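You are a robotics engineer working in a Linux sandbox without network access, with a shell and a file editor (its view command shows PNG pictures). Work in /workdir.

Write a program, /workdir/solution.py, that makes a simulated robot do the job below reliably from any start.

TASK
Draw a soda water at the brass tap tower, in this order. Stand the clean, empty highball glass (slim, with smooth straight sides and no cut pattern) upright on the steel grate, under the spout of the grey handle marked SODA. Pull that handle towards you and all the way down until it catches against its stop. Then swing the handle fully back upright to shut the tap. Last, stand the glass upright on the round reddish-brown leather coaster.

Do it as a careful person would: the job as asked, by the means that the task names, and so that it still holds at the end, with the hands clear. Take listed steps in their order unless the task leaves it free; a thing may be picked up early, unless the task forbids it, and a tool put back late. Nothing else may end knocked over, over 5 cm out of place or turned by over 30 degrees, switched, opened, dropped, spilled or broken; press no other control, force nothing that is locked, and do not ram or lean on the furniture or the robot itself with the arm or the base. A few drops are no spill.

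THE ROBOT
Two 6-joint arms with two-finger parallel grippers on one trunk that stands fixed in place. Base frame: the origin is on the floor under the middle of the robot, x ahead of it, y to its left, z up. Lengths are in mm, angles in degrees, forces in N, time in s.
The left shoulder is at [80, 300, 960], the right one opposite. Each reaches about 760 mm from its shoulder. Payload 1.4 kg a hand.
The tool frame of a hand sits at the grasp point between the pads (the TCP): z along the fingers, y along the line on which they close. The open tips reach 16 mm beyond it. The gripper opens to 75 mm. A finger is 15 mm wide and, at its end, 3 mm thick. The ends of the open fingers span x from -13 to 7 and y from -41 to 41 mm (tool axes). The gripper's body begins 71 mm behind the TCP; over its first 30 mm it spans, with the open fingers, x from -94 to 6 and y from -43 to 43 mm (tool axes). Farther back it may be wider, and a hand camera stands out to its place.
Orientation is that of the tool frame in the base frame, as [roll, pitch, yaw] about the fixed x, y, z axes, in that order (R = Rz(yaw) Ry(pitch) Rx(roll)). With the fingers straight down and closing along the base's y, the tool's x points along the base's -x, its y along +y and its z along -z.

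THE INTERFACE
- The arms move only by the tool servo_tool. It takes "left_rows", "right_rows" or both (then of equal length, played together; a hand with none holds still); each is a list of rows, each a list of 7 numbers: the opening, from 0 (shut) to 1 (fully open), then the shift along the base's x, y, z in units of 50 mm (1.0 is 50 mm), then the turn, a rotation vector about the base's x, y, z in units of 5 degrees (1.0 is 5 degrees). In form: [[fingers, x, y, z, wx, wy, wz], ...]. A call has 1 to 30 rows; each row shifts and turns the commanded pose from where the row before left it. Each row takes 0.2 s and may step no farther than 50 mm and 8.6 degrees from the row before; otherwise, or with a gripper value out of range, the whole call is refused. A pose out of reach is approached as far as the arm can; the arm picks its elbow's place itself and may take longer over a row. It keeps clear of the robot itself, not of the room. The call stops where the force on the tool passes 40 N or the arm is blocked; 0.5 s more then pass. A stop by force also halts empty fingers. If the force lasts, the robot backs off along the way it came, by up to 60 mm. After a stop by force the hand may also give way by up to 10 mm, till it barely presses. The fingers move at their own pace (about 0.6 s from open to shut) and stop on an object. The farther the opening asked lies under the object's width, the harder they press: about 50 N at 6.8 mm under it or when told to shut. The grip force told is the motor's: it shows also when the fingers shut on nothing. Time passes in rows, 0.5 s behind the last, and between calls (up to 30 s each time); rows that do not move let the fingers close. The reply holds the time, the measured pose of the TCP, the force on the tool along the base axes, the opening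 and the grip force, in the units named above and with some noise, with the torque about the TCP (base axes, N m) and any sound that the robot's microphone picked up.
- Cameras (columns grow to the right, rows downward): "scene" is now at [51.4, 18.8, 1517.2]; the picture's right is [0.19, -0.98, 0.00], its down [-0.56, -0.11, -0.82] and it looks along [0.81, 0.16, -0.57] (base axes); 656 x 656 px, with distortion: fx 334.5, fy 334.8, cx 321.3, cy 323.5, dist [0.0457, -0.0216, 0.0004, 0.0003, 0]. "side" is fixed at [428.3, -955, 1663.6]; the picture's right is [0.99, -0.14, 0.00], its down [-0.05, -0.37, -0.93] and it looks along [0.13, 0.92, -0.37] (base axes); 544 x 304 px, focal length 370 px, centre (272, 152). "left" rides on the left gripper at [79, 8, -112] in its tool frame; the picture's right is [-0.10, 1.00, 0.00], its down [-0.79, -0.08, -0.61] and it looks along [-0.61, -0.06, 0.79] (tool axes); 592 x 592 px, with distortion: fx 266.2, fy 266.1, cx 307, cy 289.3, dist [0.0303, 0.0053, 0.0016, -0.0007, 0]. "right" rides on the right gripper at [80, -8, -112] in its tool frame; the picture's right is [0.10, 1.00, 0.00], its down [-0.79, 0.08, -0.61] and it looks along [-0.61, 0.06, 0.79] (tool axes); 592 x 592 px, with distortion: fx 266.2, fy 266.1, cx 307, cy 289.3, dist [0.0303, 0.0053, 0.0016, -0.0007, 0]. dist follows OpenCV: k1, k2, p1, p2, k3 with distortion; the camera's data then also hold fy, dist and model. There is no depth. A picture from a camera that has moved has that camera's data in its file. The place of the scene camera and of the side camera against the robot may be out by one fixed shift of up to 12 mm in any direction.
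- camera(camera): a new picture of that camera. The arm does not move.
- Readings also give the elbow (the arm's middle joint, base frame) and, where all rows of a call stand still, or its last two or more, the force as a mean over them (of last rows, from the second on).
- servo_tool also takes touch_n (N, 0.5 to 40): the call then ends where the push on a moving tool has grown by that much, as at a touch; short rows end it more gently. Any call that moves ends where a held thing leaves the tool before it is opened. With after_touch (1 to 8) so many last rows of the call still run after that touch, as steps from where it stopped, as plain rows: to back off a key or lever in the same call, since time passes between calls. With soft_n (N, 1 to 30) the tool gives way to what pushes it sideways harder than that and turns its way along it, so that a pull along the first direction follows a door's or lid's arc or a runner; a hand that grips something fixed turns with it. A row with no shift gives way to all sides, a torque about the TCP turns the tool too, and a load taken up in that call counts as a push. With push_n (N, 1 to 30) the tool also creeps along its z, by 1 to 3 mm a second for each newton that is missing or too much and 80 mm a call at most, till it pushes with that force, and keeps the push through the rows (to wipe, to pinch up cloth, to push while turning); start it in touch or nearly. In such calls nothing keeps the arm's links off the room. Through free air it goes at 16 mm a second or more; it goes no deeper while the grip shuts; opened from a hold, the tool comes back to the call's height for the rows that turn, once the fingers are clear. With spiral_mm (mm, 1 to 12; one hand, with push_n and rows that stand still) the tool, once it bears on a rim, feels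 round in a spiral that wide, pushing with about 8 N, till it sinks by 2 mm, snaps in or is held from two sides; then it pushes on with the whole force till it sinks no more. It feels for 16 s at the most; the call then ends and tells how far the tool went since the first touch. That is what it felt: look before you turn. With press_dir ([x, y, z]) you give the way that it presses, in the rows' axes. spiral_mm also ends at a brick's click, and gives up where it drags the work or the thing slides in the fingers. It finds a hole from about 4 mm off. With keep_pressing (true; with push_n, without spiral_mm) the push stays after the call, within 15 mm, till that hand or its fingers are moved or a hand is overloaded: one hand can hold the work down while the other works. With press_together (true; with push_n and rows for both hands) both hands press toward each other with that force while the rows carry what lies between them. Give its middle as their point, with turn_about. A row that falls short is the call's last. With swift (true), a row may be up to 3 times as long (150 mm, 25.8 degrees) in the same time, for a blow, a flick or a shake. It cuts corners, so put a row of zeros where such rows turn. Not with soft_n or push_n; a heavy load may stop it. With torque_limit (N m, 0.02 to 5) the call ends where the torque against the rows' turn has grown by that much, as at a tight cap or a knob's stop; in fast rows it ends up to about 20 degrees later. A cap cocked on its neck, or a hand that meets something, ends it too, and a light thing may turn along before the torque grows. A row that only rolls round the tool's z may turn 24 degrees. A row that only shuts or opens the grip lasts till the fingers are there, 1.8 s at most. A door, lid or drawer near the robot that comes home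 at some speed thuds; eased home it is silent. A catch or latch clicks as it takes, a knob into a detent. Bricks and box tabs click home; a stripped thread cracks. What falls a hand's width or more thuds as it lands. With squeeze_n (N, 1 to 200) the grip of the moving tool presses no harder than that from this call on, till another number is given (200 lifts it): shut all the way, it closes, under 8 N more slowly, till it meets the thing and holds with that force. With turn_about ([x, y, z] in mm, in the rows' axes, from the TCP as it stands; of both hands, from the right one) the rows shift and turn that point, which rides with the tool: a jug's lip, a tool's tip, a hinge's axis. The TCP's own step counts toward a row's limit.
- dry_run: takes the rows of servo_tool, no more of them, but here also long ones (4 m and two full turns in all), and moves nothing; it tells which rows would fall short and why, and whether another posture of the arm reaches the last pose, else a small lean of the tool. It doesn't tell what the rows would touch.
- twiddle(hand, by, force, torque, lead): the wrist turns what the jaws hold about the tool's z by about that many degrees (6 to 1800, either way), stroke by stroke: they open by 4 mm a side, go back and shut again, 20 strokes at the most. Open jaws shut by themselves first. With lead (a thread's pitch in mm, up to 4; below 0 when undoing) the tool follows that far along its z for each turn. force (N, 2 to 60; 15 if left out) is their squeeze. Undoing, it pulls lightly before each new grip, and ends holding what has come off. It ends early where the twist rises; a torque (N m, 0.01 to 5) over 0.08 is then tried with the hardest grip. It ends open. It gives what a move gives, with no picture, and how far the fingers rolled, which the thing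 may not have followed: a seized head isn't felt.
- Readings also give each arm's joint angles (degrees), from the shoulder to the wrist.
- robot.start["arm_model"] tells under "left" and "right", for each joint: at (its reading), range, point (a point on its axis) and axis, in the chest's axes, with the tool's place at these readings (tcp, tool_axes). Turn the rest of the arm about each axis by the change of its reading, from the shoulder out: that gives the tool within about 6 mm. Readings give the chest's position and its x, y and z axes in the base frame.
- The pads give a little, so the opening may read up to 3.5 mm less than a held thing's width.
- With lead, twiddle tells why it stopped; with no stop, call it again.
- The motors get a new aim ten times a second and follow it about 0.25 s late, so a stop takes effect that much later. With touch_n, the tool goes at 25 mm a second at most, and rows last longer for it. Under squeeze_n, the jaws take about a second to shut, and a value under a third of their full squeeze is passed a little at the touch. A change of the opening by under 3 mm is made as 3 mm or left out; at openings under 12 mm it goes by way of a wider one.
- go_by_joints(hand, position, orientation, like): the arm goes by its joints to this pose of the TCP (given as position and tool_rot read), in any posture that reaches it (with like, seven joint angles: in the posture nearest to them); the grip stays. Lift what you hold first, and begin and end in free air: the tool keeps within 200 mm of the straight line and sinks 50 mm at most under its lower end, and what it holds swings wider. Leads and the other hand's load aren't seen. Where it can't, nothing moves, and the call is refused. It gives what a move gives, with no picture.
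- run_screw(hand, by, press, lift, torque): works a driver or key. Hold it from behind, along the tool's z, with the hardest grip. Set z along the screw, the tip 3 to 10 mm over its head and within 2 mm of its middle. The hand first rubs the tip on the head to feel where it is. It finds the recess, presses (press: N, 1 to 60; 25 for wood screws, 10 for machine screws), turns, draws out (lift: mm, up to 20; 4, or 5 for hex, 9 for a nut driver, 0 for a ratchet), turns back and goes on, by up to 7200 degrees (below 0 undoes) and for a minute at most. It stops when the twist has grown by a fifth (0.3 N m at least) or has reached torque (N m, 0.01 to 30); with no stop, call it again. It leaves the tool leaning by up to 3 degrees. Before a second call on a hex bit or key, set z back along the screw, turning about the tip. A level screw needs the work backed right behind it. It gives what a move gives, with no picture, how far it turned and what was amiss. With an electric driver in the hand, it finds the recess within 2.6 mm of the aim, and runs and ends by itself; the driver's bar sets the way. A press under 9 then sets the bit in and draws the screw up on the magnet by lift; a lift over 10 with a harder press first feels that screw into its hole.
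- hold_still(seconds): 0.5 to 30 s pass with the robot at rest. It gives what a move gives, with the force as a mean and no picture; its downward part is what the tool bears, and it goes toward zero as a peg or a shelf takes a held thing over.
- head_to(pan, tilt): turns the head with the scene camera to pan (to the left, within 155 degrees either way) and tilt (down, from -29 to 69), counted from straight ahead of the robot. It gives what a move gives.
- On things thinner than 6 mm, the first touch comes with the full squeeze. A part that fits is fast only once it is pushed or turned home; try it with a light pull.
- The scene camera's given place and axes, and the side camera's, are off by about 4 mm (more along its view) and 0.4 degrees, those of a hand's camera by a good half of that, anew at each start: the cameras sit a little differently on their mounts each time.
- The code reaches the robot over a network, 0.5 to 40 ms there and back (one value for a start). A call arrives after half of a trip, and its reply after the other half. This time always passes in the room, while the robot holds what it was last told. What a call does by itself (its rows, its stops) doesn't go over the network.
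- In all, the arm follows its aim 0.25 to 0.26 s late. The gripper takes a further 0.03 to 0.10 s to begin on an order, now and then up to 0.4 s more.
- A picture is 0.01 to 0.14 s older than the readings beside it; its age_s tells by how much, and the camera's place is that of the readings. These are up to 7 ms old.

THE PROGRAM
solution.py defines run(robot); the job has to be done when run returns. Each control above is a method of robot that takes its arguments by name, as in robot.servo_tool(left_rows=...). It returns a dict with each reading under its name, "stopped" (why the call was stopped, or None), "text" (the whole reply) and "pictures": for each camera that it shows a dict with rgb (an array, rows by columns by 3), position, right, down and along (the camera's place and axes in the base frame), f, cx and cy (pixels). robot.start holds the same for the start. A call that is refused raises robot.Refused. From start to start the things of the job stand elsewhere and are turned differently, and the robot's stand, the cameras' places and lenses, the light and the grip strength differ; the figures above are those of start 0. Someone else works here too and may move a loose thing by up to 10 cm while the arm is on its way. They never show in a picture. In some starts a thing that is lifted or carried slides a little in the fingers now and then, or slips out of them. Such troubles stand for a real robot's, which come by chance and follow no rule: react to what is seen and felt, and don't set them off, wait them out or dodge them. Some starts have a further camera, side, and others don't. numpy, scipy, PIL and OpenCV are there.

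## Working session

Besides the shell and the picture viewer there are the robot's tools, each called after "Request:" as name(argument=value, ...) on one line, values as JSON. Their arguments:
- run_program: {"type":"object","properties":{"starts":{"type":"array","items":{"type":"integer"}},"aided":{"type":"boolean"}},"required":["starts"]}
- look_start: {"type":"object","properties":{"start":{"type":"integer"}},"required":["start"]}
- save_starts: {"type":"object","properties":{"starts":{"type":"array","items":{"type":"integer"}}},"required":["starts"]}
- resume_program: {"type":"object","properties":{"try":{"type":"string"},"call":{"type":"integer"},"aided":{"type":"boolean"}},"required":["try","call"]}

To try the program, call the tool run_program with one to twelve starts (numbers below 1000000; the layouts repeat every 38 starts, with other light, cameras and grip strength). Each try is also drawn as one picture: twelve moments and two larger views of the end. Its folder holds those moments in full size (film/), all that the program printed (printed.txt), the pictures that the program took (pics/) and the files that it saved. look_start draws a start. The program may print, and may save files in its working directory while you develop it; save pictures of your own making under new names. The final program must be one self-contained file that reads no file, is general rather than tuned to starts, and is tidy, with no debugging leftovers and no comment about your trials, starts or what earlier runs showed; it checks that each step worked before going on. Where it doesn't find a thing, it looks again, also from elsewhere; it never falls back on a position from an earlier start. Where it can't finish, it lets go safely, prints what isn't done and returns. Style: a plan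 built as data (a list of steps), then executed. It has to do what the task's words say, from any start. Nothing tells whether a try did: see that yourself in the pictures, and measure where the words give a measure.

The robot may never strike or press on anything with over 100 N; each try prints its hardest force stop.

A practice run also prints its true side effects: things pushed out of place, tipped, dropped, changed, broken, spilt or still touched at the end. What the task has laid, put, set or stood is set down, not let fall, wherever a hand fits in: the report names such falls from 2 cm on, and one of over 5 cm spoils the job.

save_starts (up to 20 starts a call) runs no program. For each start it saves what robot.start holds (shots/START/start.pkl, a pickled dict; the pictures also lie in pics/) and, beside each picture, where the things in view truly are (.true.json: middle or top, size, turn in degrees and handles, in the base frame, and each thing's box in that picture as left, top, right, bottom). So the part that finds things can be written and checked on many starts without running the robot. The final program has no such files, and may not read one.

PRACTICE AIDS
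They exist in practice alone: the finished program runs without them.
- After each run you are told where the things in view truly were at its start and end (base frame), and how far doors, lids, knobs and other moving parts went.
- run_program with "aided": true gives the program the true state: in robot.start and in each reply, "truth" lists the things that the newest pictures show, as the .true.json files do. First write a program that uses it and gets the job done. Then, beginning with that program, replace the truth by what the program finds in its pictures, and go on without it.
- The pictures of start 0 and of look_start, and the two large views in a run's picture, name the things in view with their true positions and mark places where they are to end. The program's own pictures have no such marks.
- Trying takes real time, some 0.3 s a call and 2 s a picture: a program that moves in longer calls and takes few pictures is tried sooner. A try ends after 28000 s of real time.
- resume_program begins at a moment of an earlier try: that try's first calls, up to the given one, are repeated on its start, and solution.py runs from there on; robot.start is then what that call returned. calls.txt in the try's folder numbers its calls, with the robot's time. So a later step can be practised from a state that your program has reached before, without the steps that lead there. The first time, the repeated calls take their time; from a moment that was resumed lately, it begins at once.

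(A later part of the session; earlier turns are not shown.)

```bash
cd /workdir; d=$(ls -d runs/* | tail -1); grep -v "  try " $d/log.txt | cut -c1-170 | head -150
```

```text
#1 PIC left |G [515.0, -34.0] z950.0 t0 |C [615.0, -152.0] |tap 0.0 [580.0, 120.0]
     left 0.41 s1.0 [ 1.6  3.6 -3.3]
#2 4.0 l n15 at [ 310.  302. 1173.] err [ 0.2  1.6 -1.5] 0.4 q3 99 F[0. 0. 1.] w75.0
#3 PIC right
     right 0.46 s1.0 [0.4 0.9 0.2]
#4 7.9 r n15 at [ 309. -299. 1174.] err [-0.9  1.1 -0.9] 0.4 q3 99 F[ 1. -2.  2.] w75.0
#6 PIC scene
     FIND tower 0.32 [579.4 123.4   0.3]
== stand_glass_on grate
#7 PIC scene
     tower 0.38 s1.0 [579.5 123.3   0.3] e [-0.1  0.4  5.5 -0.2 -0.2  0. ]
#8 PIC left
     tower 0.40 s0.7 [580.4 123.1   0.2] e [ 6.4 -0.7  1.8  1.4  3.2 -3.6]
#9 PIC right
     tower 0.29 s0.7 [581.2 122.7   0.2] e [ 0.9  1.8 -1.8  0.6 -0.1 -3.3]
     FIND glass 0.31 [514.7 -32.1 950.1]
     FIND coaster 0.41 [ 615.1 -149.3  950. ]
== pick right (17, 0, 8, 0, 100) [514.8 -32.1 950.2] 31 1.5
#10 18.5 r n18 at [ 410.  -93. 1072.] err [0.5 1.5 2.1] 0.5 q3 128 F[-1. -0.  3.] w75.0
#11 19.4 r n1 at [ 411.  -97. 1067.] err [ 1.1 -3.3 -3.1] 0.9 q3 128 F[2. 3. 2.] w75.0
#12 PIC right
     tower 0.36 s0.6 [581.6 122.3   0.3] e [ 2.1  4.3  1.   0.6  0.4 -3.8]
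     glass 0.37 s1.0 [512.7 -32.5 950.1]
#13 20.5 r n1 at [ 408.  -94. 1070.] err [ 0.   0.5 -0.1] 0.4 q3 128 F[3. 2. 2.] w75.0
#14 22.5 r n7 at [ 462.  -62. 1048.] err [-1.8 -0.3 -2.3] 0.1 q3 122 F[-4. -2. -1.] w75.0
#15 PIC right
     tower 0.36 s0.5 [581.4 122.5   0.3] e [ 2.3  3.3  0.8  0.8  0.6 -4. ]
     glass 0.35 s1.0 [512.4 -31.5 950.1]
#16 23.6 r n1 at [ 464.  -59. 1053.] err [0.8 1.  2.5] 0.5 q3 120 F[-6. -2. -3.] w75.0
#17 24.3 r n1 at [ 464.  -60. 1051.] err [0.5 0.3 1.3] 0.3 q3 121 F[-3. -2. -0.] w75.0
#18 26.2 r n7 at [ 518.  -27. 1050.] err [-1.6  0.2 -0.3] 0.3 q3 106 F[-7. -4. -2.] w75.0
#19 PIC right
     tower 0.32 s0.4 [581.4 122.7   0.4] e [ 1.8  2.9  1.3  1.   0.5 -4. ]
     glass 0.29 s0.6 [513.3 -31.5 950. ]
#20 27.4 r n1 at [ 522.  -28. 1050.] err [ 1.4 -0.3  0.3] 0.2 q3 106 F[-6. -2. -3.] w75.0
#21 29.1 r close at [ 521.8  -28.  1050.8] F[-4. -2. -0.] w61.5
#22 30.7 r n5 at [ 521.  -28. 1058.] err [-0.9  0.1 -8.6] 1.4 q3 103 F[ 1. -0. -6.] w61.5 glass [510.8 -33.8 957.7]
== carry grate [510.9 122.3 962. ] 43 1.5
#23 PIC right |G [514.0, -35.0] z955.0 t2
     tower 0.35 s0.3 [581.5 122.8   0.4] e [ 4.3  3.3  2.   0.7  1.  -3.8]
     glass 0.33 s0.6 mid [513.2 -32.3] z 958.5 t 4.8 grip [14.   1.   6.9  0.1 97.7]
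#24 32.3 r n3 at [ 522.  -29. 1078.] err [ 1.3 -0.3  2.2] 0.4 q3 104 F[ 1.  0. -4.] w61.5 glass [516.2 -33.  980.2]
#25 33.0 r n1 at [ 521.  -29. 1076.] err [ 0.5 -0.3  0. ] 0.3 q3 105 F[ 4.  2. -1.] w61.5 glass [515.4 -31.9 978. ]
#26 35.4 r n9 at [ 517.   59. 1081.] err [-1.2 -1.8  4.9] 0.7 q3 92 F[-4. -5. -4.] w61.5 glass [511.9  55.2 982.9]
#27 PIC right |G [514.0, 51.0] z977.0 t4
     tower 0.26 s0.2 [581.7 123.1   0.4] e [ 4.1  3.8  2.2  0.5  1.1 -3.9]
     glass 0.31 s0.6 mid [511.9  55.6] z 983.5 t 0.3 grip [13.7  1.   6.1 -0.  97.4]
#28 36.5 r n1 at [ 517.   60. 1078.] err [-0.2  0.1  2.6] 0.2 q3 92 F[-1. -1. -1.] w61.5 glass [512.5  56.1 980.6]
#29 37.3 r n1 at [ 518.   60. 1076.] err [0.6 0.  0.9] 0.3 q3 93 F[1. 1. 0.] w61.5 glass [513.7  56.2 978.8]
#30 39.2 r n7 at [ 515.  127. 1073.] err [-0.8  0.9 -2.1] 0.4 q3 80 F[-6. -4. -6.] w61.5 glass [509.9 123.6 975.9]
#31 PIC right |G [512.0, 120.0] z968.0 t3
     tower 0.35 s0.2 [581.4 122.9   0.3] e [ 5.9  3.4  2.2  0.5  1.1 -4. ]
     glass 0.31 s0.6 mid [509.9 123. ] z 974.6 t 0.2 grip [13.5  0.9  5.9 -0.1 96.8]
#32 40.3 r n1 at [ 516.  127. 1070.] err [0.3 0.6 3.1] 0.2 q3 80 F[2. 1. 0.] w61.5 glass [512.  123.2 973.1]
#33 41.0 r n1 at [ 517.  126. 1066.] err [ 0.7 -0.9 -1. ] 0.3 q3 80 F[2. 1. 1.] w61.5 glass [511.9 121.3 969. ]
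#34 PIC right |G [514.0, 119.0] z963.0 t3
     tower 0.39 s0.1 [581.3 122.9   0.3] e [ 6.3  3.8  1.9  0.2  1.  -4.1]
     glass 0.33 s0.6 mid [511.8 121.8] z 969.0 t 0.0 grip [13.6  0.8  5.7 -0.1 96.6]
#35 42.4 r n2 at [ 515.  128. 1064.] err [-0.3  1.3  4. ] 0.8 q3 82 F[-2. -2. -1.] w61.5 glass [512.  124.7 967. ]
== set_down right
#36 44.9 r relax at [ 515.9  126.5 1063. ] F[-0. -0. -1.] w61.5 glass [512.6 123.3 966.4]
#37 46.2 r open at [ 515.6  126.9 1063.1] F[-2.  0. -2.] w75.0
#38 49.3 r n13 at [ 424.   39. 1084.] err [2.7 1.  0.7] 0.2 q3 113 F[3. 4. 1.] w75.0
#39 54.5 r n23 at [ 305. -297. 1171.] err [-3.  -0.1  2.9] 0.6 q3 98 F[-0.  0. -3.] w75.0
#40 PIC scene |G [515.0, 124.0] z962.0 t0
     tower 0.39 s0.9 [581.2 122.9   0.3] e [ 1.4  0.   5.8 -0.3 -0.2 -0. ]
#41 PIC left
     tower 0.40 s0.7 [581.3 122.9   0.3] e [ 6.3 -1.4  2.6  1.3  3.2 -3.6]
#42 PIC right
     tower 0.32 s0.6 [580.5 122.4   0.3] e [ 3.3  5.   0.1  0.5 -0.5 -3.4]
     FIND glass 0.25 [513.2 125.5 962.1]
     FIND coaster 0.39 [ 613.8 -149.   950. ]
== take_handle
#44 65.1 l n31 at [ 452.  120. 1379.] err [-0.2 -1.4  2.3] 0.7 q3 76 F[-1.  3. -2.] w75.0
#45 PIC left
     tower 0.41 s0.1 [580.7 120.5   0.1] e [ 7.5  1.2  3.5  1.3  3.7 -2.6]
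     handle 0.36 s0.8 [0.5]
#46 67.2 l n6 at [ 514.  118. 1359.] err [-0.9  0.5  1.6] 0.4 q3 71 F[-5.  1. -5.] w75.0
#47 PIC left
     tower 0.49 s0.1 [577.9 118.1  -0.2] e [11.8 -0.8  6.1  1.6  3.2 -0.8]
     handle 0.43 s1.0 [-0.1]
#48 69.5 l n7 at [ 579.  121. 1357.] err [ 0.2  0.6 -0. ] 0.3 q3 50 F[-7.  4. -8.] w75.0
#49 72.3 l close at [ 580.   121.2 1356. ] F[ 1. -2.  1.] w31.8
#50 PIC scene
     tower 0.40 s0.6 [576.7 120.   -0.1] e [-3.5  0.4  5.8 -0.2 -0.2 -0.4]
#51 PIC right
     tower 0.33 s0.5 [576.7 119.9  -0.1] e [ 6.4  6.7 -5.8  0.9 -0.5 -3.2]
     FIND glass 0.25 [509.8 123.8 962. ]
== open_tap
#52 76.4 l n7 at [ 507.  119. 1336.] err [ 4.8 -1.9  8.3] 2.8 q3 81 F[ 8. -1.  4.] w31.8 ang 38.2
#53 77.3 l n2 at [ 500.  119. 1332.] err [-1.2 -1.5  4. ] 1.5 q3 81 F[ 7. -2.  1.] w31.8 ang 42.1
#54 78.1 l n1 at [ 500.  119. 1331.] err [ 1.6 -1.6  6.2] 1.6 q3 82 F[ 9. -0.  4.] w31.8 ang 42.2
#55 78.9 l n1 at [ 500.  120. 1331.] err [ 1.8 -1.5  6.2] 1.7 q3 82 F[11. -1.  5.] w31.8 ang 42.4
== shut_tap
#57 82.0 l n8 at [ 565.  122. 1353.] err [-20.6   1.3  -2.2] 2.9 q3 49 F[-7.  1. -0.] w31.8 ang 7.8
#58 83.2 l n3 at [ 584.  122. 1354.] err [-2.2  1.  -2. ] 1.1 q3 47 F[-13.   5.  -0.] w31.8 ang -1.9
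#59 83.9 l n1 at [ 584.  122. 1354.] err [-5.3  0.7 -1.5] 1.5 q3 45 F[-16.   3.  -1.] w31.8 ang -2.1
#60 84.6 l n1 at [ 585.  122. 1353.] err [-5.3  0.8 -1.9] 1.5 q3 45 F[-18.   2.   0.] w31.8 ang -2.4
#61 85.9 l relax at [ 582.4  121.1 1355.3] F[-3.  1.  1.] w31.8 ang -1.2
#62 87.4 l open at [ 584.6  120.6 1351.5] F[ 1. -2.  2.] w74.8 ang -2.5
#63 89.4 l n7 at [ 524.  120. 1348.] err [ 4.2  0.2 -3.6] 0.9 q3 65 F[ 6. -3.  7.] w74.8
#64 PIC left
     tower 0.46 s0.2 [576.5 119.6  -0.1] e [17.5  0.3  6.8  0.5  2.5  0.5]
     handle 0.43 s1.0 [-1.4]
#65 PIC right
     tower 0.31 s0.5 [576.5 119.5  -0.1] e [ 6.7  7.1 -6.   1.  -0.5 -3.2]
     handle 0.00 s0.0 [-1.4]
#66 PIC scene
     tower 0.38 s0.5 [576.5 119.5  -0.1] e [-3.7  0.1  5.7 -0.2 -0.2 -0.4]
     handle 0.00 s0.0 [-1.4]
#67 93.7 l n13 at [ 398.  115. 1370.] err [-0.8  0.2  3.5] 0.8 q3 79 F[ 3. -1.  3.] w74.8
#69 102.0 l n36 at [ 303.  301. 1154.] err [-4.2 -0.5 -2.6] 0.7 q3 99 F[ 0. -1. -2.] w74.8
== stand_glass_on coaster
#70 PIC scene
     tower 0.38 s0.9 [576.5 119.5  -0.1] e [-3.7  0.1  5.8 -0.2 -0.2 -0.4]
#71 PIC left
     tower 0.39 s0.7 [574.  117.4  -0.4] e [ 9.7 -3.9 -0.3  2.2  2.9 -3. ]
#72 PIC right
     tower 0.31 s0.6 [574.  117.4  -0.4] e [  9.    7.6 -10.2   1.2  -0.5  -3. ]
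     FIND glass 0.23 [507.1 121.5 962. ]
     FIND coaster 0.39 [ 604.2 -154.3  950. ]
== pick right (17, 0, 8, 0, 100) [507.2 121.5 962. ] 43 1.54
#73 110.5 r n23 at [ 417.   38. 1082.] err [-1.1  0.6 -0.5] 0.7 q3 105 F[2. 3. 3.] w75.0
#74 111.2 r n1 at [ 419.   38. 1081.] err [ 0.4  0.  -1. ] 0.2 q3 105 F[-2. -1.  2.] w75.0
#75 PIC right
     tower 0.41 s0.6 [575.2 116.7  -0.3] e [ 5.5  7.2 -5.4  0.8  0.6 -3.7]
     glass 0.29 s1.0 [505.7 119.2 962. ]
#76 112.4 r n1 at [ 419.   36. 1079.] err [ 1.8  0.7 -3.1] 0.7 q3 108 F[6. 5. 2.] w75.0
#77 113.1 r n1 at [ 416.   35. 1083.] err [-1.  -0.4  1.2] 0.2 q3 109 F[5. 4. 2.] w75.0
#78 115.1 r n7 at [ 463.   78. 1064.] err [-0.8 -2.   1.6] 0.3 q3 97 F[-5. -4. -1.] w75.0
#79 PIC right
     tower 0.38 s0.5 [575.3 116.9  -0.3] e [ 5.8  4.5 -5.1  1.   0.8 -3.7]
     glass 0.26 s1.0 [506.1 120.2 962. ]
#80 116.2 r n1 at [ 466.   81. 1062.] err [ 1.2 -0.4 -0. ] 0.3 q3 96 F[-7. -6. -4.] w75.0
#81 118.2 r n7 at [ 511.  127. 1065.] err [-0.5  1.7  3.3] 0.4 q3 75 F[-8. -9. -3.] w75.0
#82 PIC right
     tower 0.38 s0.2 [575.3 117.   -0.3] e [ 7.   3.7 -4.8  1.2  0.9 -3.7]
     glass 0.21 s0.6 [504.3 119.6 961.9]
#83 119.4 r n1 at [ 512.  126. 1062.] err [ 1.6  0.6 -0.3] 0.1 q3 75 F[7. 5. 2.] w75.0
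#84 120.9 r close at [ 511.4  125.9 1061.1] F[ 1. -0. -1.] w61.5
#85 122.5 r n5 at [ 510.  123. 1070.] err [-1.  -2.8 -7.5] 1.4 q3 72 F[-6. -5. -9.] w61.5 glass [501.5 115.  970.8]
== carry coaster [ 604.2 -154.3  954. ] 15 1.58
#86 PIC right |G [513.0, 120.0] z967.0 t2
     tower 0.38 s0.1 [575.3 117.1  -0.2] e [11.2  5.7 -4.8  0.7  1.  -4.2]
     glass 0.29 s0.6 mid [500.8 115.5] z 966.8 t 2.9 grip [15.6 -0.3  9.3  1.  99.7]
#87 PIC scene
     tower 0.37 s0.8 [575.3 117.1  -0.2] e [-5.2 -1.1  5.7 -0.2 -0.2 -0.5]
     FIND coaster 0.26 [827.   83.2 950. ]
#88 124.8 r n2 at [ 512.  129. 1082.] err [-1.   0.1  4.1] 0.2 q3 71 F[-7. -7. -7.] w61.5 glass [506.4 121.9 982.1]
#89 125.5 r n1 at [ 513.  129. 1083.] err [-0.1  0.2  4.9] 0.6 q3 71 F[ 4.  4. -1.] w61.5 glass [507.9 122.6 982.8]
```

```bash
cd /workdir && ls dev dev/src runs && wc -l dev/src/*.py && cat build.sh dev/build.sh
```

```text
dev:
boxcam.py
build.sh
common.py
dbg.py
hand.pkl
kin.py
m.png
m2.png
o0
o0.pkl
o1
o1.pkl
ov.py
shape2.out
shape2.pkl
shape2.py
shapefit.out
shapefit.py
show.py
sol.py
src
summ.py
t_find.py
t_fing.py
t_fric.py
t_glass.py
t_hand.py
t_plan.py
t_rate.py
t_rate2.py
t_tray.py
vis.py

dev/src:
1_geometry.py
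2_robot.py
3_things.py
4_pictures.py
5_world.py
6_planning.py
7_rig.py
8_job.py

runs:
003_start1
004_start1
005_start1
006_start0
006_start14
006_start19
006_start2
006_start25
006_start31
006_start34
006_start6
007_start0
007_start1
007_start39
008_start0
008_start1
009_start0
009_start1
010_start8
  111 dev/src/1_geometry.py
   89 dev/src/2_robot.py
  101 dev/src/3_things.py
  147 dev/src/4_pictures.py
  220 dev/src/5_world.py
  132 dev/src/6_planning.py
  153 dev/src/7_rig.py
  284 dev/src/8_job.py
 1237 total
#!/bin/bash
# build.sh [dbg]
cd /workdir/dev; cat src/*.py > sol.py
if [ "$1" = dbg ]; then cat sol.py dbg.py > ../solution.py; elif [ "$1" = final ]; then cp sol.py ../solution.py; ficat: build.sh: No such file or directory
```

```bash
cd /workdir && cat dev/src/1_geometry.py dev/src/2_robot.py dev/src/3_things.py dev/src/4_pictures.py
```

```text
"""Draws a soda water: glass under the spout, tap open, tap shut, glass on the coaster.

The outlines of the tower, the glass and the coaster are matched to the edges in the
pictures. One Kalman filter keeps their places together with the errors of the cameras
and of the arms' readings, and every move is made in those corrected terms.

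Lengths are in mm, angles in degrees, forces in N and times in s.
"""
import copy
import itertools
from collections import namedtuple

import cv2
import numpy as np
from scipy.ndimage import map_coordinates
from scipy.spatial.transform import Rotation

# ---------------------------------------------------------------------------- geometry

X, Y, Z = np.eye(3)


def length(vectors):
    return np.linalg.norm(vectors, axis=-1)


def unit(vectors):
    return vectors / length(vectors)[..., None]


def turn(vector):
    return Rotation.from_rotvec(vector, degrees=True).as_matrix()


def bearing(vector):
    return np.degrees(np.arctan2(vector[1], vector[0]))


def grid(xs, ys, step):
    """Points of a level grid between the given limits."""
    return np.array([(x, y, 0.0) for x in np.arange(*xs, step) for y in np.arange(*ys, step)])


class Pose:
    """A place and a set of axes. Called on points, it takes them out of its own frame."""

    def __init__(self, at, axes=np.eye(3)):
        self.at, self.axes = np.array(at, float), axes

    def __call__(self, points):
        return points @ self.axes.T + self.at

    def __matmul__(self, other):
        return Pose(self(other.at), self.axes @ other.axes)

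    def inverse(self):
        return Pose(-self.at @ self.axes, self.axes.T)

    def shifted(self, shift):
        return Pose(self.at + shift, self.axes)

    def moved(self, offset):
        """This pose after a shift and a turn, given as six numbers."""
        return Pose(self.at + offset[:3], turn(offset[3:]) @ self.axes)

    def offset_to(self, other):
        turned = Rotation.from_matrix(other.axes @ self.axes.T).as_rotvec(degrees=True)
        return np.r_[other.at - self.at, turned]


ORIGIN = Pose((0, 0, 0))


def outside(excess):
    """Signed distance from a solid, given how far a point exceeds each of its extents."""
    return length(np.maximum(excess, 0)) + np.minimum(excess.max(-1), 0)


class Rod:
    def __init__(self, start, end, radius):
        self.ends, self.radius = np.array([start, end], float), radius
        self.axis = unit(self.ends[1] - self.ends[0])
        self.half = length(self.ends[1] - self.ends[0]) / 2

    def corners(self):
        across = unit(np.cross(self.axis, X if abs(self.axis[0]) < 0.9 else Y))
        angles = np.radians(np.arange(0, 360, 10))[:, None]
        ring = np.cos(angles) * across + np.sin(angles) * np.cross(self.axis, across)
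        return np.vstack([end + self.radius * ring for end in self.ends])

    def distance(self, points):
        offset = points - self.ends.mean(0)
        along = offset @ self.axis
        radial = length(offset - along[..., None] * self.axis)
        return outside(np.stack([radial - self.radius, np.abs(along) - self.half], -1))


class Block:
    def __init__(self, centre, half, rounding=0.0):
        self.centre, self.rounding = np.array(centre, float), rounding
        self.core = np.array(half, float) - rounding

    def corners(self):
        signs = np.array(list(itertools.product((-1, 1), repeat=3)))
        bulge = unit(signs[1:] + 1.0) * self.rounding
        return self.centre + (signs[:, None] * (self.core + bulge)).reshape(-1, 3)

    def distance(self, points):
        return outside(np.abs(points - self.centre) - self.core) - self.rounding


# ---------------------------------------------------------------------------- the arms' build

SIDES = {"left": 1, "right": -1}
SHOULDER_OFFSET, UPPER_ARM, FOREARM, FOREARM_BEND, WRIST_LINK = 20.0, 264.05, 252.24, 13.76, 74.05
WRIST_TO_TCP = np.array([44.1, 0.0, 166.2])
LEVEL_HAND = np.array([[0.0, 0, 1], [0, 1, 0], [-1, 0, 0]])
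JOINT_LIMITS = np.array([(-100, 100), (-80, 110), (24, 165), (-80, 80), (10, 170), (-100, 100)])
JOINT_PLAY = np.array([0.17, 0.3, 0.3, 0.3, 0.22, 0.27])
JOINT_STIFFNESS = np.array([80.0, 80.0, 80.0, 11.0, 10.0, 10.0])  # N m per radian

# Balls (x, y, z, radius) in the tool frame that cover a hand and its camera.
HAND_BALLS = np.array(
    [(x, side * y, z, radius) for side in (-1, 1) for x, y, z, radius in
     [(-3, 38, 6, 11), (-14, 42, -25, 17), (-8, 48, -62, 20), (-40, 30, -84, 20), (-76, 30, -86, 19)]]
    + [(-76, 0, -86, 19), (-44, 0, -125, 36), (-44, 0, -166, 38), (-98, 0, -166, 35),
       (84, 0, -120, 22), (35, 0, -130, 15)], float)

# Edges of the open left hand in its tool frame, and the area that the hand covers in its own
# camera's picture (in focal lengths). The right hand is the mirror image.
FINGER_EDGES = np.array([
    [(-10.3, -38.0, 18.3), (-50.9, -37.4, -47.4)], [(0.5, -39.9, 16.0), (9.0, -39.3, -62.8)],
    [(8.5, -39.4, -63.5), (9.2, -57.6, -64.1)], [(11.2, -58.8, -62.5), (3.8, -49.3, -16.9)],
    [(-10.6, 38.5, 13.6), (-39.8, 38.7, -34.7)], [(4.3, 38.6, 5.7), (15.7, 38.5, -70.3)],
    [(7.3, 46.3, -16.8), (8.5, 58.6, -49.0)], [(10.0, 5.0, -66.7), (10.2, 25.6, -66.7)]])
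OWN_HAND_AREA = np.array([
    (0.4, 1.18), (0.39, 0.97), (0.6, 0.75), (0.82, 0.41), (0.7, 0.23), (0.24, -0.15), (0.25, 0.05),
    (0.32, 0.34), (0, 0.36), (0, 0.49), (-0.26, 0.5), (-0.25, 0.02), (-0.28, -0.11), (-0.7, 0.26),
    (-0.76, 0.39), (-0.49, 0.79), (-0.35, 0.96), (-0.34, 1.18)])


def heading(yaw, pitch, roll=0.0):
    """Tool axes of a hand that points along yaw, with its fingers dipped by pitch."""
    return Rotation.from_euler("xyz", [roll, pitch, yaw], degrees=True).as_matrix() @ LEVEL_HAND


def arm_root(hand):
    return np.array([60.0, 300.0 * SIDES[hand], 960.0])


def arm_chain(hand, joints):
    """Shoulder, elbow, forearm's end and wrist."""
    outward = turn(-SIDES[hand] * joints[0] * Z) @ X
    slopes = np.radians([90, joints[1], sum(joints[1:3]) - FOREARM_BEND, sum(joints[1:4])])[:, None]
    links = np.array([[SHOULDER_OFFSET], [UPPER_ARM], [FOREARM], [WRIST_LINK]])
    return arm_root(hand) + np.cumsum(links * (np.sin(slopes) * outward + np.cos(slopes) * Z), 0)


def tool_of(hand, joints):
    sign = -SIDES[hand]
    angles = [sign * joints[0], sum(joints[1:4]) - 90, sign * (90 - joints[4])]
    axes = Rotation.from_euler("ZYZ", angles, degrees=True).as_matrix()
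    axes = axes @ turn(sign * joints[5] * X) @ LEVEL_HAND
    return Pose(arm_chain(hand, joints)[-1] + axes @ WRIST_TO_TCP, axes)


def joints_of(hand, tool):
    """The joint angles for a tool pose; the arm is straight where it lies out of reach."""
    sign = -SIDES[hand]
    wrist = tool(-WRIST_TO_TCP) - arm_root(hand)
    swing = bearing(wrist)
    in_arm_plane = Rotation.from_matrix(turn(-swing * Z) @ tool.axes @ LEVEL_HAND.T)
    pitch, yaw, roll = in_arm_plane.as_euler("YZX", degrees=True)
    out = length(wrist[:2]) - SHOULDER_OFFSET - WRIST_LINK * np.cos(np.radians(pitch))
    up = wrist[2] + WRIST_LINK * np.sin(np.radians(pitch))
    cosine = (out ** 2 + up ** 2 - UPPER_ARM ** 2 - FOREARM ** 2) / (2 * UPPER_ARM * FOREARM)
    flex = np.arccos(np.clip(cosine, -1, 1))
    shoulder = bearing((up, out)) - bearing((UPPER_ARM + FOREARM * np.cos(flex), FOREARM * np.sin(flex)))
    elbow = np.degrees(flex) + FOREARM_BEND
    return np.array([sign * swing, shoulder, elbow, pitch + 90 - shoulder - elbow, 90 - sign * yaw, sign * roll])


def within_limits(joints):
    return bool(np.all((joints > JOINT_LIMITS[:, 0]) & (joints < JOINT_LIMITS[:, 1])))


def sag(hand, joints, load):
    """How far each joint has to be led to bear a weight at the TCP."""
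    height = tool_of(hand, joints).at[2]
    rises = np.array([tool_of(hand, joints + step).at[2] - height for step in np.eye(6)])
    return np.degrees(load * np.degrees(rises) / 1000 / JOINT_STIFFNESS)


def arm_balls(hand, joints, tool):
    """Centres and radii of balls that cover an arm and its hand."""
    shoulder, elbow, cuff, _ = arm_chain(hand, joints)
    links = np.vstack([np.linspace(shoulder, elbow, 7)[1:], np.linspace(elbow, cuff, 7)[1:]])
    return np.vstack([links, tool(HAND_BALLS[:, :3])]), np.r_[np.full(len(links), 42.0), HAND_BALLS[:, 3]]


# ---------------------------------------------------------------------------- the things' shapes

COUNTER_HEIGHT = 950.0

# The tower's frame lies on the counter, under the pivot of its right-hand tap.
TAP_OFFSETS = (0.0, 130.0, 260.0)
PIVOT_HEIGHT, SPOUT_REACH, TAP_TRAVEL, GRATE_HEIGHT = 292.0, 70.0, 40.0, 12.0
HANDLE_WIDTH = 32.0
TRAY = Block((-74, 130, GRATE_HEIGHT / 2), (86, 220, GRATE_HEIGHT / 2))
TOWER = [Block((-73.5, 130, 10.5), (84, 219.5, 0.2)),  # the tray's rim
         Rod((90, -59.5, 278.5), (90, 319.5, 278.5), 32),  # crossbar
         Rod((90, 130, 0), (90, 130, 278.5), 30),  # column
         Rod((90, 130, 4), (90, 130, 7), 49)]  # flange
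SPOUTS = [rod for y in TAP_OFFSETS for rod in
          (Rod((60, y, 279), (-38, y, 279), 8), Rod((-36, y, 279), (-69, y, 223), 8))]
COUNTER = Block((140, 0, -200), (400, 1500, 200))
CROWDED_END = Block((150, -810, 130), (280, 310, 130))
SURROUNDINGS = SPOUTS + [TRAY, COUNTER, CROWDED_END]

GLASS_HEIGHT, FOOT_RADIUS, RIM_RADIUS = 145.0, 29.6, 32.5
GLASS = Rod((0, 0, 0), (0, 0, GLASS_HEIGHT), RIM_RADIUS)
COASTER_HEIGHT, COASTER_RADIUS = 4.0, 45.5
COASTER = Rod((0, 0, 0), (0, 0, COASTER_HEIGHT), COASTER_RADIUS)

Outline = namedtuple("Outline", "points tangents parts")


def handle_on(pivot):
    return Block(pivot + 82 * Z, (11, HANDLE_WIDTH / 2, 55), 5.3)


def silhouette(solid, eye):
    """Evenly spaced points and tangents round a convex solid, as seen from the eye."""
    corners = solid.corners()
    rays = unit(corners - eye)
    ahead = unit(rays.mean(0))
    across = unit(np.cross(ahead, Z))
    flat = rays @ np.array([across, np.cross(ahead, across)]).T / np.maximum(rays @ ahead, 0.01)[:, None]
    loop = corners[cv2.convexHull(np.float32(flat * 1000), returnPoints=False).ravel()]
    steps = np.roll(loop, -1, 0) - loop
    run = np.r_[0, np.cumsum(length(steps))]
    spacing = length(loop.mean(0) - eye) / 55
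    marks = np.arange(spacing / 2, run[-1], spacing)
    index = np.searchsorted(run, marks) - 1
    return loop[index] + unit(steps[index]) * (marks - run[index])[:, None], unit(steps[index])


def solids_outline(solids, eye):
    """The silhouettes of some solids, as far as they do not hide one another."""
    pieces = []
    for solid in solids:
        points, tangents = silhouette(solid, eye)
        sight = points[:, None] + unit(eye - points)[:, None] * np.arange(0, 240, 8)[:, None]
        free = np.ones(len(points), bool)
        for other in solids:
            if other is not solid:
                free &= other.distance(sight).min(1) > 1
        pieces.append((points[free], tangents[free], np.zeros(free.sum(), int)))
    return Outline(*map(np.concatenate, zip(*pieces)))


def round_outline(eye, radius, strokes):
    """The outline of an upright round thing, for one eye or for many at once.

    A stroke gives (angles, radii, heights): angle 0 faces the eye, 1 and 3 are the two
    grazing sides. With a single angle it is a side line, with several an arc.
    """
    facing = np.arctan2(eye[..., 1:2], eye[..., :1])
    pinch = np.arcsin(np.minimum(radius / length(eye[..., :2]), 1))[..., None]
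    points, tangents, parts = [], [], []
    for number, (quarters, radii, heights) in enumerate(strokes):
        is_arc = np.ndim(quarters) > 0
        angles, radii, heights = np.broadcast_arrays(quarters * np.pi / 2, radii, heights)
        angles = (facing + angles - pinch * np.sin(angles))[..., None]
        spokes = np.cos(angles) * X + np.sin(angles) * Y
        points.append(spokes * radii[:, None] + heights[:, None] * Z)
        tangents.append(np.cross(Z, spokes) if is_arc else np.broadcast_to(Z, spokes.shape))
        parts.append(np.full(len(radii), number))
    return Outline(np.concatenate(points, -2), np.concatenate(tangents, -2), np.concatenate(parts))


def glass_outline(eye):
    half, heights = np.linspace(-0.92, 0.92, 18), np.linspace(6, GLASS_HEIGHT - 4, 30)
    radii = np.interp(heights, (0, GLASS_HEIGHT), (FOOT_RADIUS, RIM_RADIUS))
    rims = [(half + back, RIM_RADIUS - 0.6, GLASS_HEIGHT) for back in (0, 2)]
    sides = [(side, radii, heights) for side in (1, 3)]
    return round_outline(eye, radii.mean(), rims + sides + [(half, FOOT_RADIUS - 1.5, 0.3)])


def coaster_outline(eye):
    quarter = np.linspace(0.05, 0.95, 11)
    arcs = [(quarter + start, COASTER_RADIUS, height) for start, height in enumerate((2.0, 3.5, 3.5, 2.0))]
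    return round_outline(eye, COASTER_RADIUS, arcs)


def fingers_outline(hand):
    starts, ends = (FINGER_EDGES * (1, SIDES[hand], 1)).transpose(1, 0, 2)
    points = np.linspace(starts, ends, 18)[1:-1].reshape(-1, 3)
    return Outline(points, np.resize(unit(ends - starts), points.shape), np.zeros(len(points), int))


# ---------------------------------------------------------------------------- pictures

DIRECTIONS = 12


def edge_maps(rgb):
    """For each direction, how much an edge or a line stands out from its surroundings (0 to 1)."""
    image = np.log(rgb.astype(np.float32) + 30)
    rows, columns = np.mgrid[-5:6, -5:6]
    energy = []
    for angle in np.arange(DIRECTIONS) * np.pi / DIRECTIONS:
        along = (columns * np.cos(angle) + rows * np.sin(angle)) / 2.2
        across = rows * np.cos(angle) - columns * np.sin(angle)
        bell = np.exp(-(along ** 2 + across ** 2) / 2)
        kernels = across * bell, (across ** 2 - np.average(across ** 2, weights=bell)) * bell
        power = sum(cv2.filter2D(image, -1, kernel / np.linalg.norm(kernel)) ** 2 for kernel in kernels)
        energy.append(np.sqrt(cv2.transform(power, np.ones((1, 3)))))
    energy = np.array(energy)
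    around = cv2.GaussianBlur(energy.mean(0), (0, 0), 2.5)
    return np.maximum(energy - around, 0) / (energy + around + np.median(around))


def direction_index(angles):
    return np.rint(angles * DIRECTIONS / np.pi).astype(int) % DIRECTIONS


def nearest_cell(image, pixels):
    cells = np.clip(np.rint(pixels).astype(int), 0, np.array(image.shape[:-3:-1]) - 1)
    return cells[..., 1], cells[..., 0]


class View:
    """A picture with its camera, its edges and the area that the robot leaves free."""

    def __init__(self, name, picture):
        self.name, self.rgb = name, picture["rgb"]
        axes = np.array([picture["right"], picture["down"], picture["along"]], float).T
        self.pose = Pose(picture["position"], Rotation.from_matrix(axes).as_matrix())
        self.focal = np.array([picture["f"], picture.get("fy", picture["f"])])
        self.centre = np.array([picture["cx"], picture["cy"]]) - 0.5
        self.distortion = picture.get("dist", np.zeros(5))
        self.edges = edge_maps(self.rgb)
        self.widened = {0: self.edges}
        self.free = np.pad(np.ones(np.subtract(self.rgb.shape[:2], 8), np.uint8), 4)

    def wide_edges(self, reach):
        """The edge maps, made tolerant of a miss by so many pixels."""
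        if reach not in self.widened:
            size = (2 * reach + 1,) * 2
            self.widened[reach] = np.array([cv2.blur(cv2.dilate(m, np.ones(size)), size) for m in self.edges])
        return self.widened[reach]

    def to_pixels(self, flat):
        x, y = np.moveaxis(np.clip(flat, -1.5, 1.5), -1, 0)
        k1, k2, p1, p2, k3 = self.distortion
        r2 = x * x + y * y
        gain = 1 + r2 * (k1 + r2 * (k2 + r2 * k3))
        bent = [x * gain + 2 * p1 * x * y + p2 * (r2 + 2 * x * x),
                y * gain + 2 * p2 * x * y + p1 * (r2 + 2 * y * y)]
        return np.stack(bent, -1) * self.focal + self.centre

    def project(self, camera, points):
        local = camera.inverse()(points)
        return self.to_pixels(local[..., :2] / np.maximum(local[..., 2:], 1e-3))

    def trace(self, camera, outline):
        """Where an outline's points fall in the picture, and which way it runs there."""
        pixels = self.project(camera, outline.points)
        step = self.project(camera, outline.points + outline.tangents) - pixels
        return pixels, np.arctan2(step[..., 1], step[..., 0])

    def shows(self, pixels):
        return self.free[nearest_cell(self.free, pixels)] > 0

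    def visible_part(self, camera, outline):
        shown = self.shows(self.project(camera, outline.points))
        return Outline(*(column[shown] for column in outline))

    def without(self, areas):
        """The same view with some polygons counted as hidden."""
        view = copy.copy(self)
        view.free = self.free.copy()
        for area in areas:
            cv2.fillPoly(view.free, [np.int32(area)], 0)
            cv2.polylines(view.free, [np.int32(area)], True, 0, 9)
        return view

    def rate(self, camera, outline, reach=0):
        """How well all parts of an outline lie on edges, and the share of it that is in sight."""
        pixels, angles = self.trace(camera, outline)
        shown = self.shows(pixels)
        strength = self.wide_edges(reach)[(direction_index(angles), *nearest_cell(self.free, pixels))]
        members = np.eye(outline.parts.max() + 1)[outline.parts]
        counts = shown @ members + 1e-6
        logs = np.log((strength * shown) @ members / counts + 0.05)
        return np.exp(np.average(logs, -1, counts / members.sum(0))) - 0.05, shown.mean(-1)

    def slopes(self, camera, offset, outline):
        """An outline's trace, and how it moves in the picture with the camera's offset."""
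        pixels, angles = self.trace(camera.moved(offset), outline)
        nudged = [self.project(camera.moved(offset + step), outline.points) for step in 0.05 * np.eye(6)]
        motion = np.stack(nudged - pixels, -1) / 0.05
        normals = np.c_[-np.sin(angles), np.cos(angles)]
        return pixels, direction_index(angles), normals, motion, np.einsum("ni,nik->nk", normals, motion)

    def search(self, camera, outline, prior):
        """The camera offset that lays an outline on the edges, sought from coarse to fine."""
        rng = np.random.default_rng(0)
        zero, firmness = np.zeros(6), np.linalg.inv(prior)
        pixels, layers, _, motion, across = self.slopes(camera, zero, outline)
        doubt = np.sqrt(np.mean(np.sum(across @ prior * across, 1)))
        keep = 100 if doubt > 8 else 40
        guesses = rng.multivariate_normal(zero, prior, keep * keep)
        for reach in [r for r in (7, 4, 2, 1) if r <= max(doubt / 1.5, 1)]:
            jitter = np.linalg.inv(3 * firmness + 6 * across.T @ across / len(across) / reach ** 2)
            for _ in range(3):
                tried = pixels + (guesses @ motion.reshape(-1, 6).T).reshape(len(guesses), -1, 2)
                strength = self.wide_edges(reach)[(layers, *nearest_cell(self.free, tried))]
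                merit = 2 * np.sum(strength ** 2, 1) - np.sum(guesses @ firmness * guesses, 1) / 2
                best = guesses[np.argsort(-merit)[:keep]]
                children = np.repeat(best, 24, 0) + rng.multivariate_normal(zero, jitter, 24 * keep)
                guesses = np.vstack([best, children])
        return guesses[0]

    def polish(self, camera, outline, prior, offset):
        """Refines such an offset to a fraction of a pixel; also gives the information gained."""
        firmness, steps = np.linalg.inv(prior), np.arange(-5, 5.1, 0.5)
        for slack in (2.5, 1.8, 1.2, 1.0):
            pixels, layers, normals, _, across = self.slopes(camera, offset, outline)
            lines = pixels[:, None] + normals[:, None] * steps[:, None]
            places = np.broadcast_arrays(layers[:, None], lines[..., 1], lines[..., 0])
            profile = map_coordinates(self.edges, places, order=1)
            peak = np.argmax(profile * np.exp(-(steps / slack) ** 2 / 8), 1)
            mass = profile ** 3 * (np.abs(steps - steps[peak, None]) <= 1.5) + 1e-9
            miss = mass @ steps / mass.sum(1)
            weight = (profile[np.arange(len(peak)), peak] / (1 + (miss / slack) ** 2 / 2)) ** 2
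            information = across.T * weight @ across
            pull = across.T @ (weight * miss) - firmness @ offset
            offset = offset + np.linalg.solve(information + firmness, pull)
        return offset, information

    def tint(self, camera, points):
        """The median log colour at some points."""
        cells = nearest_cell(self.free, self.project(camera, points))
        return np.median(np.log(self.rgb[cells] + 10.0), -2)
```

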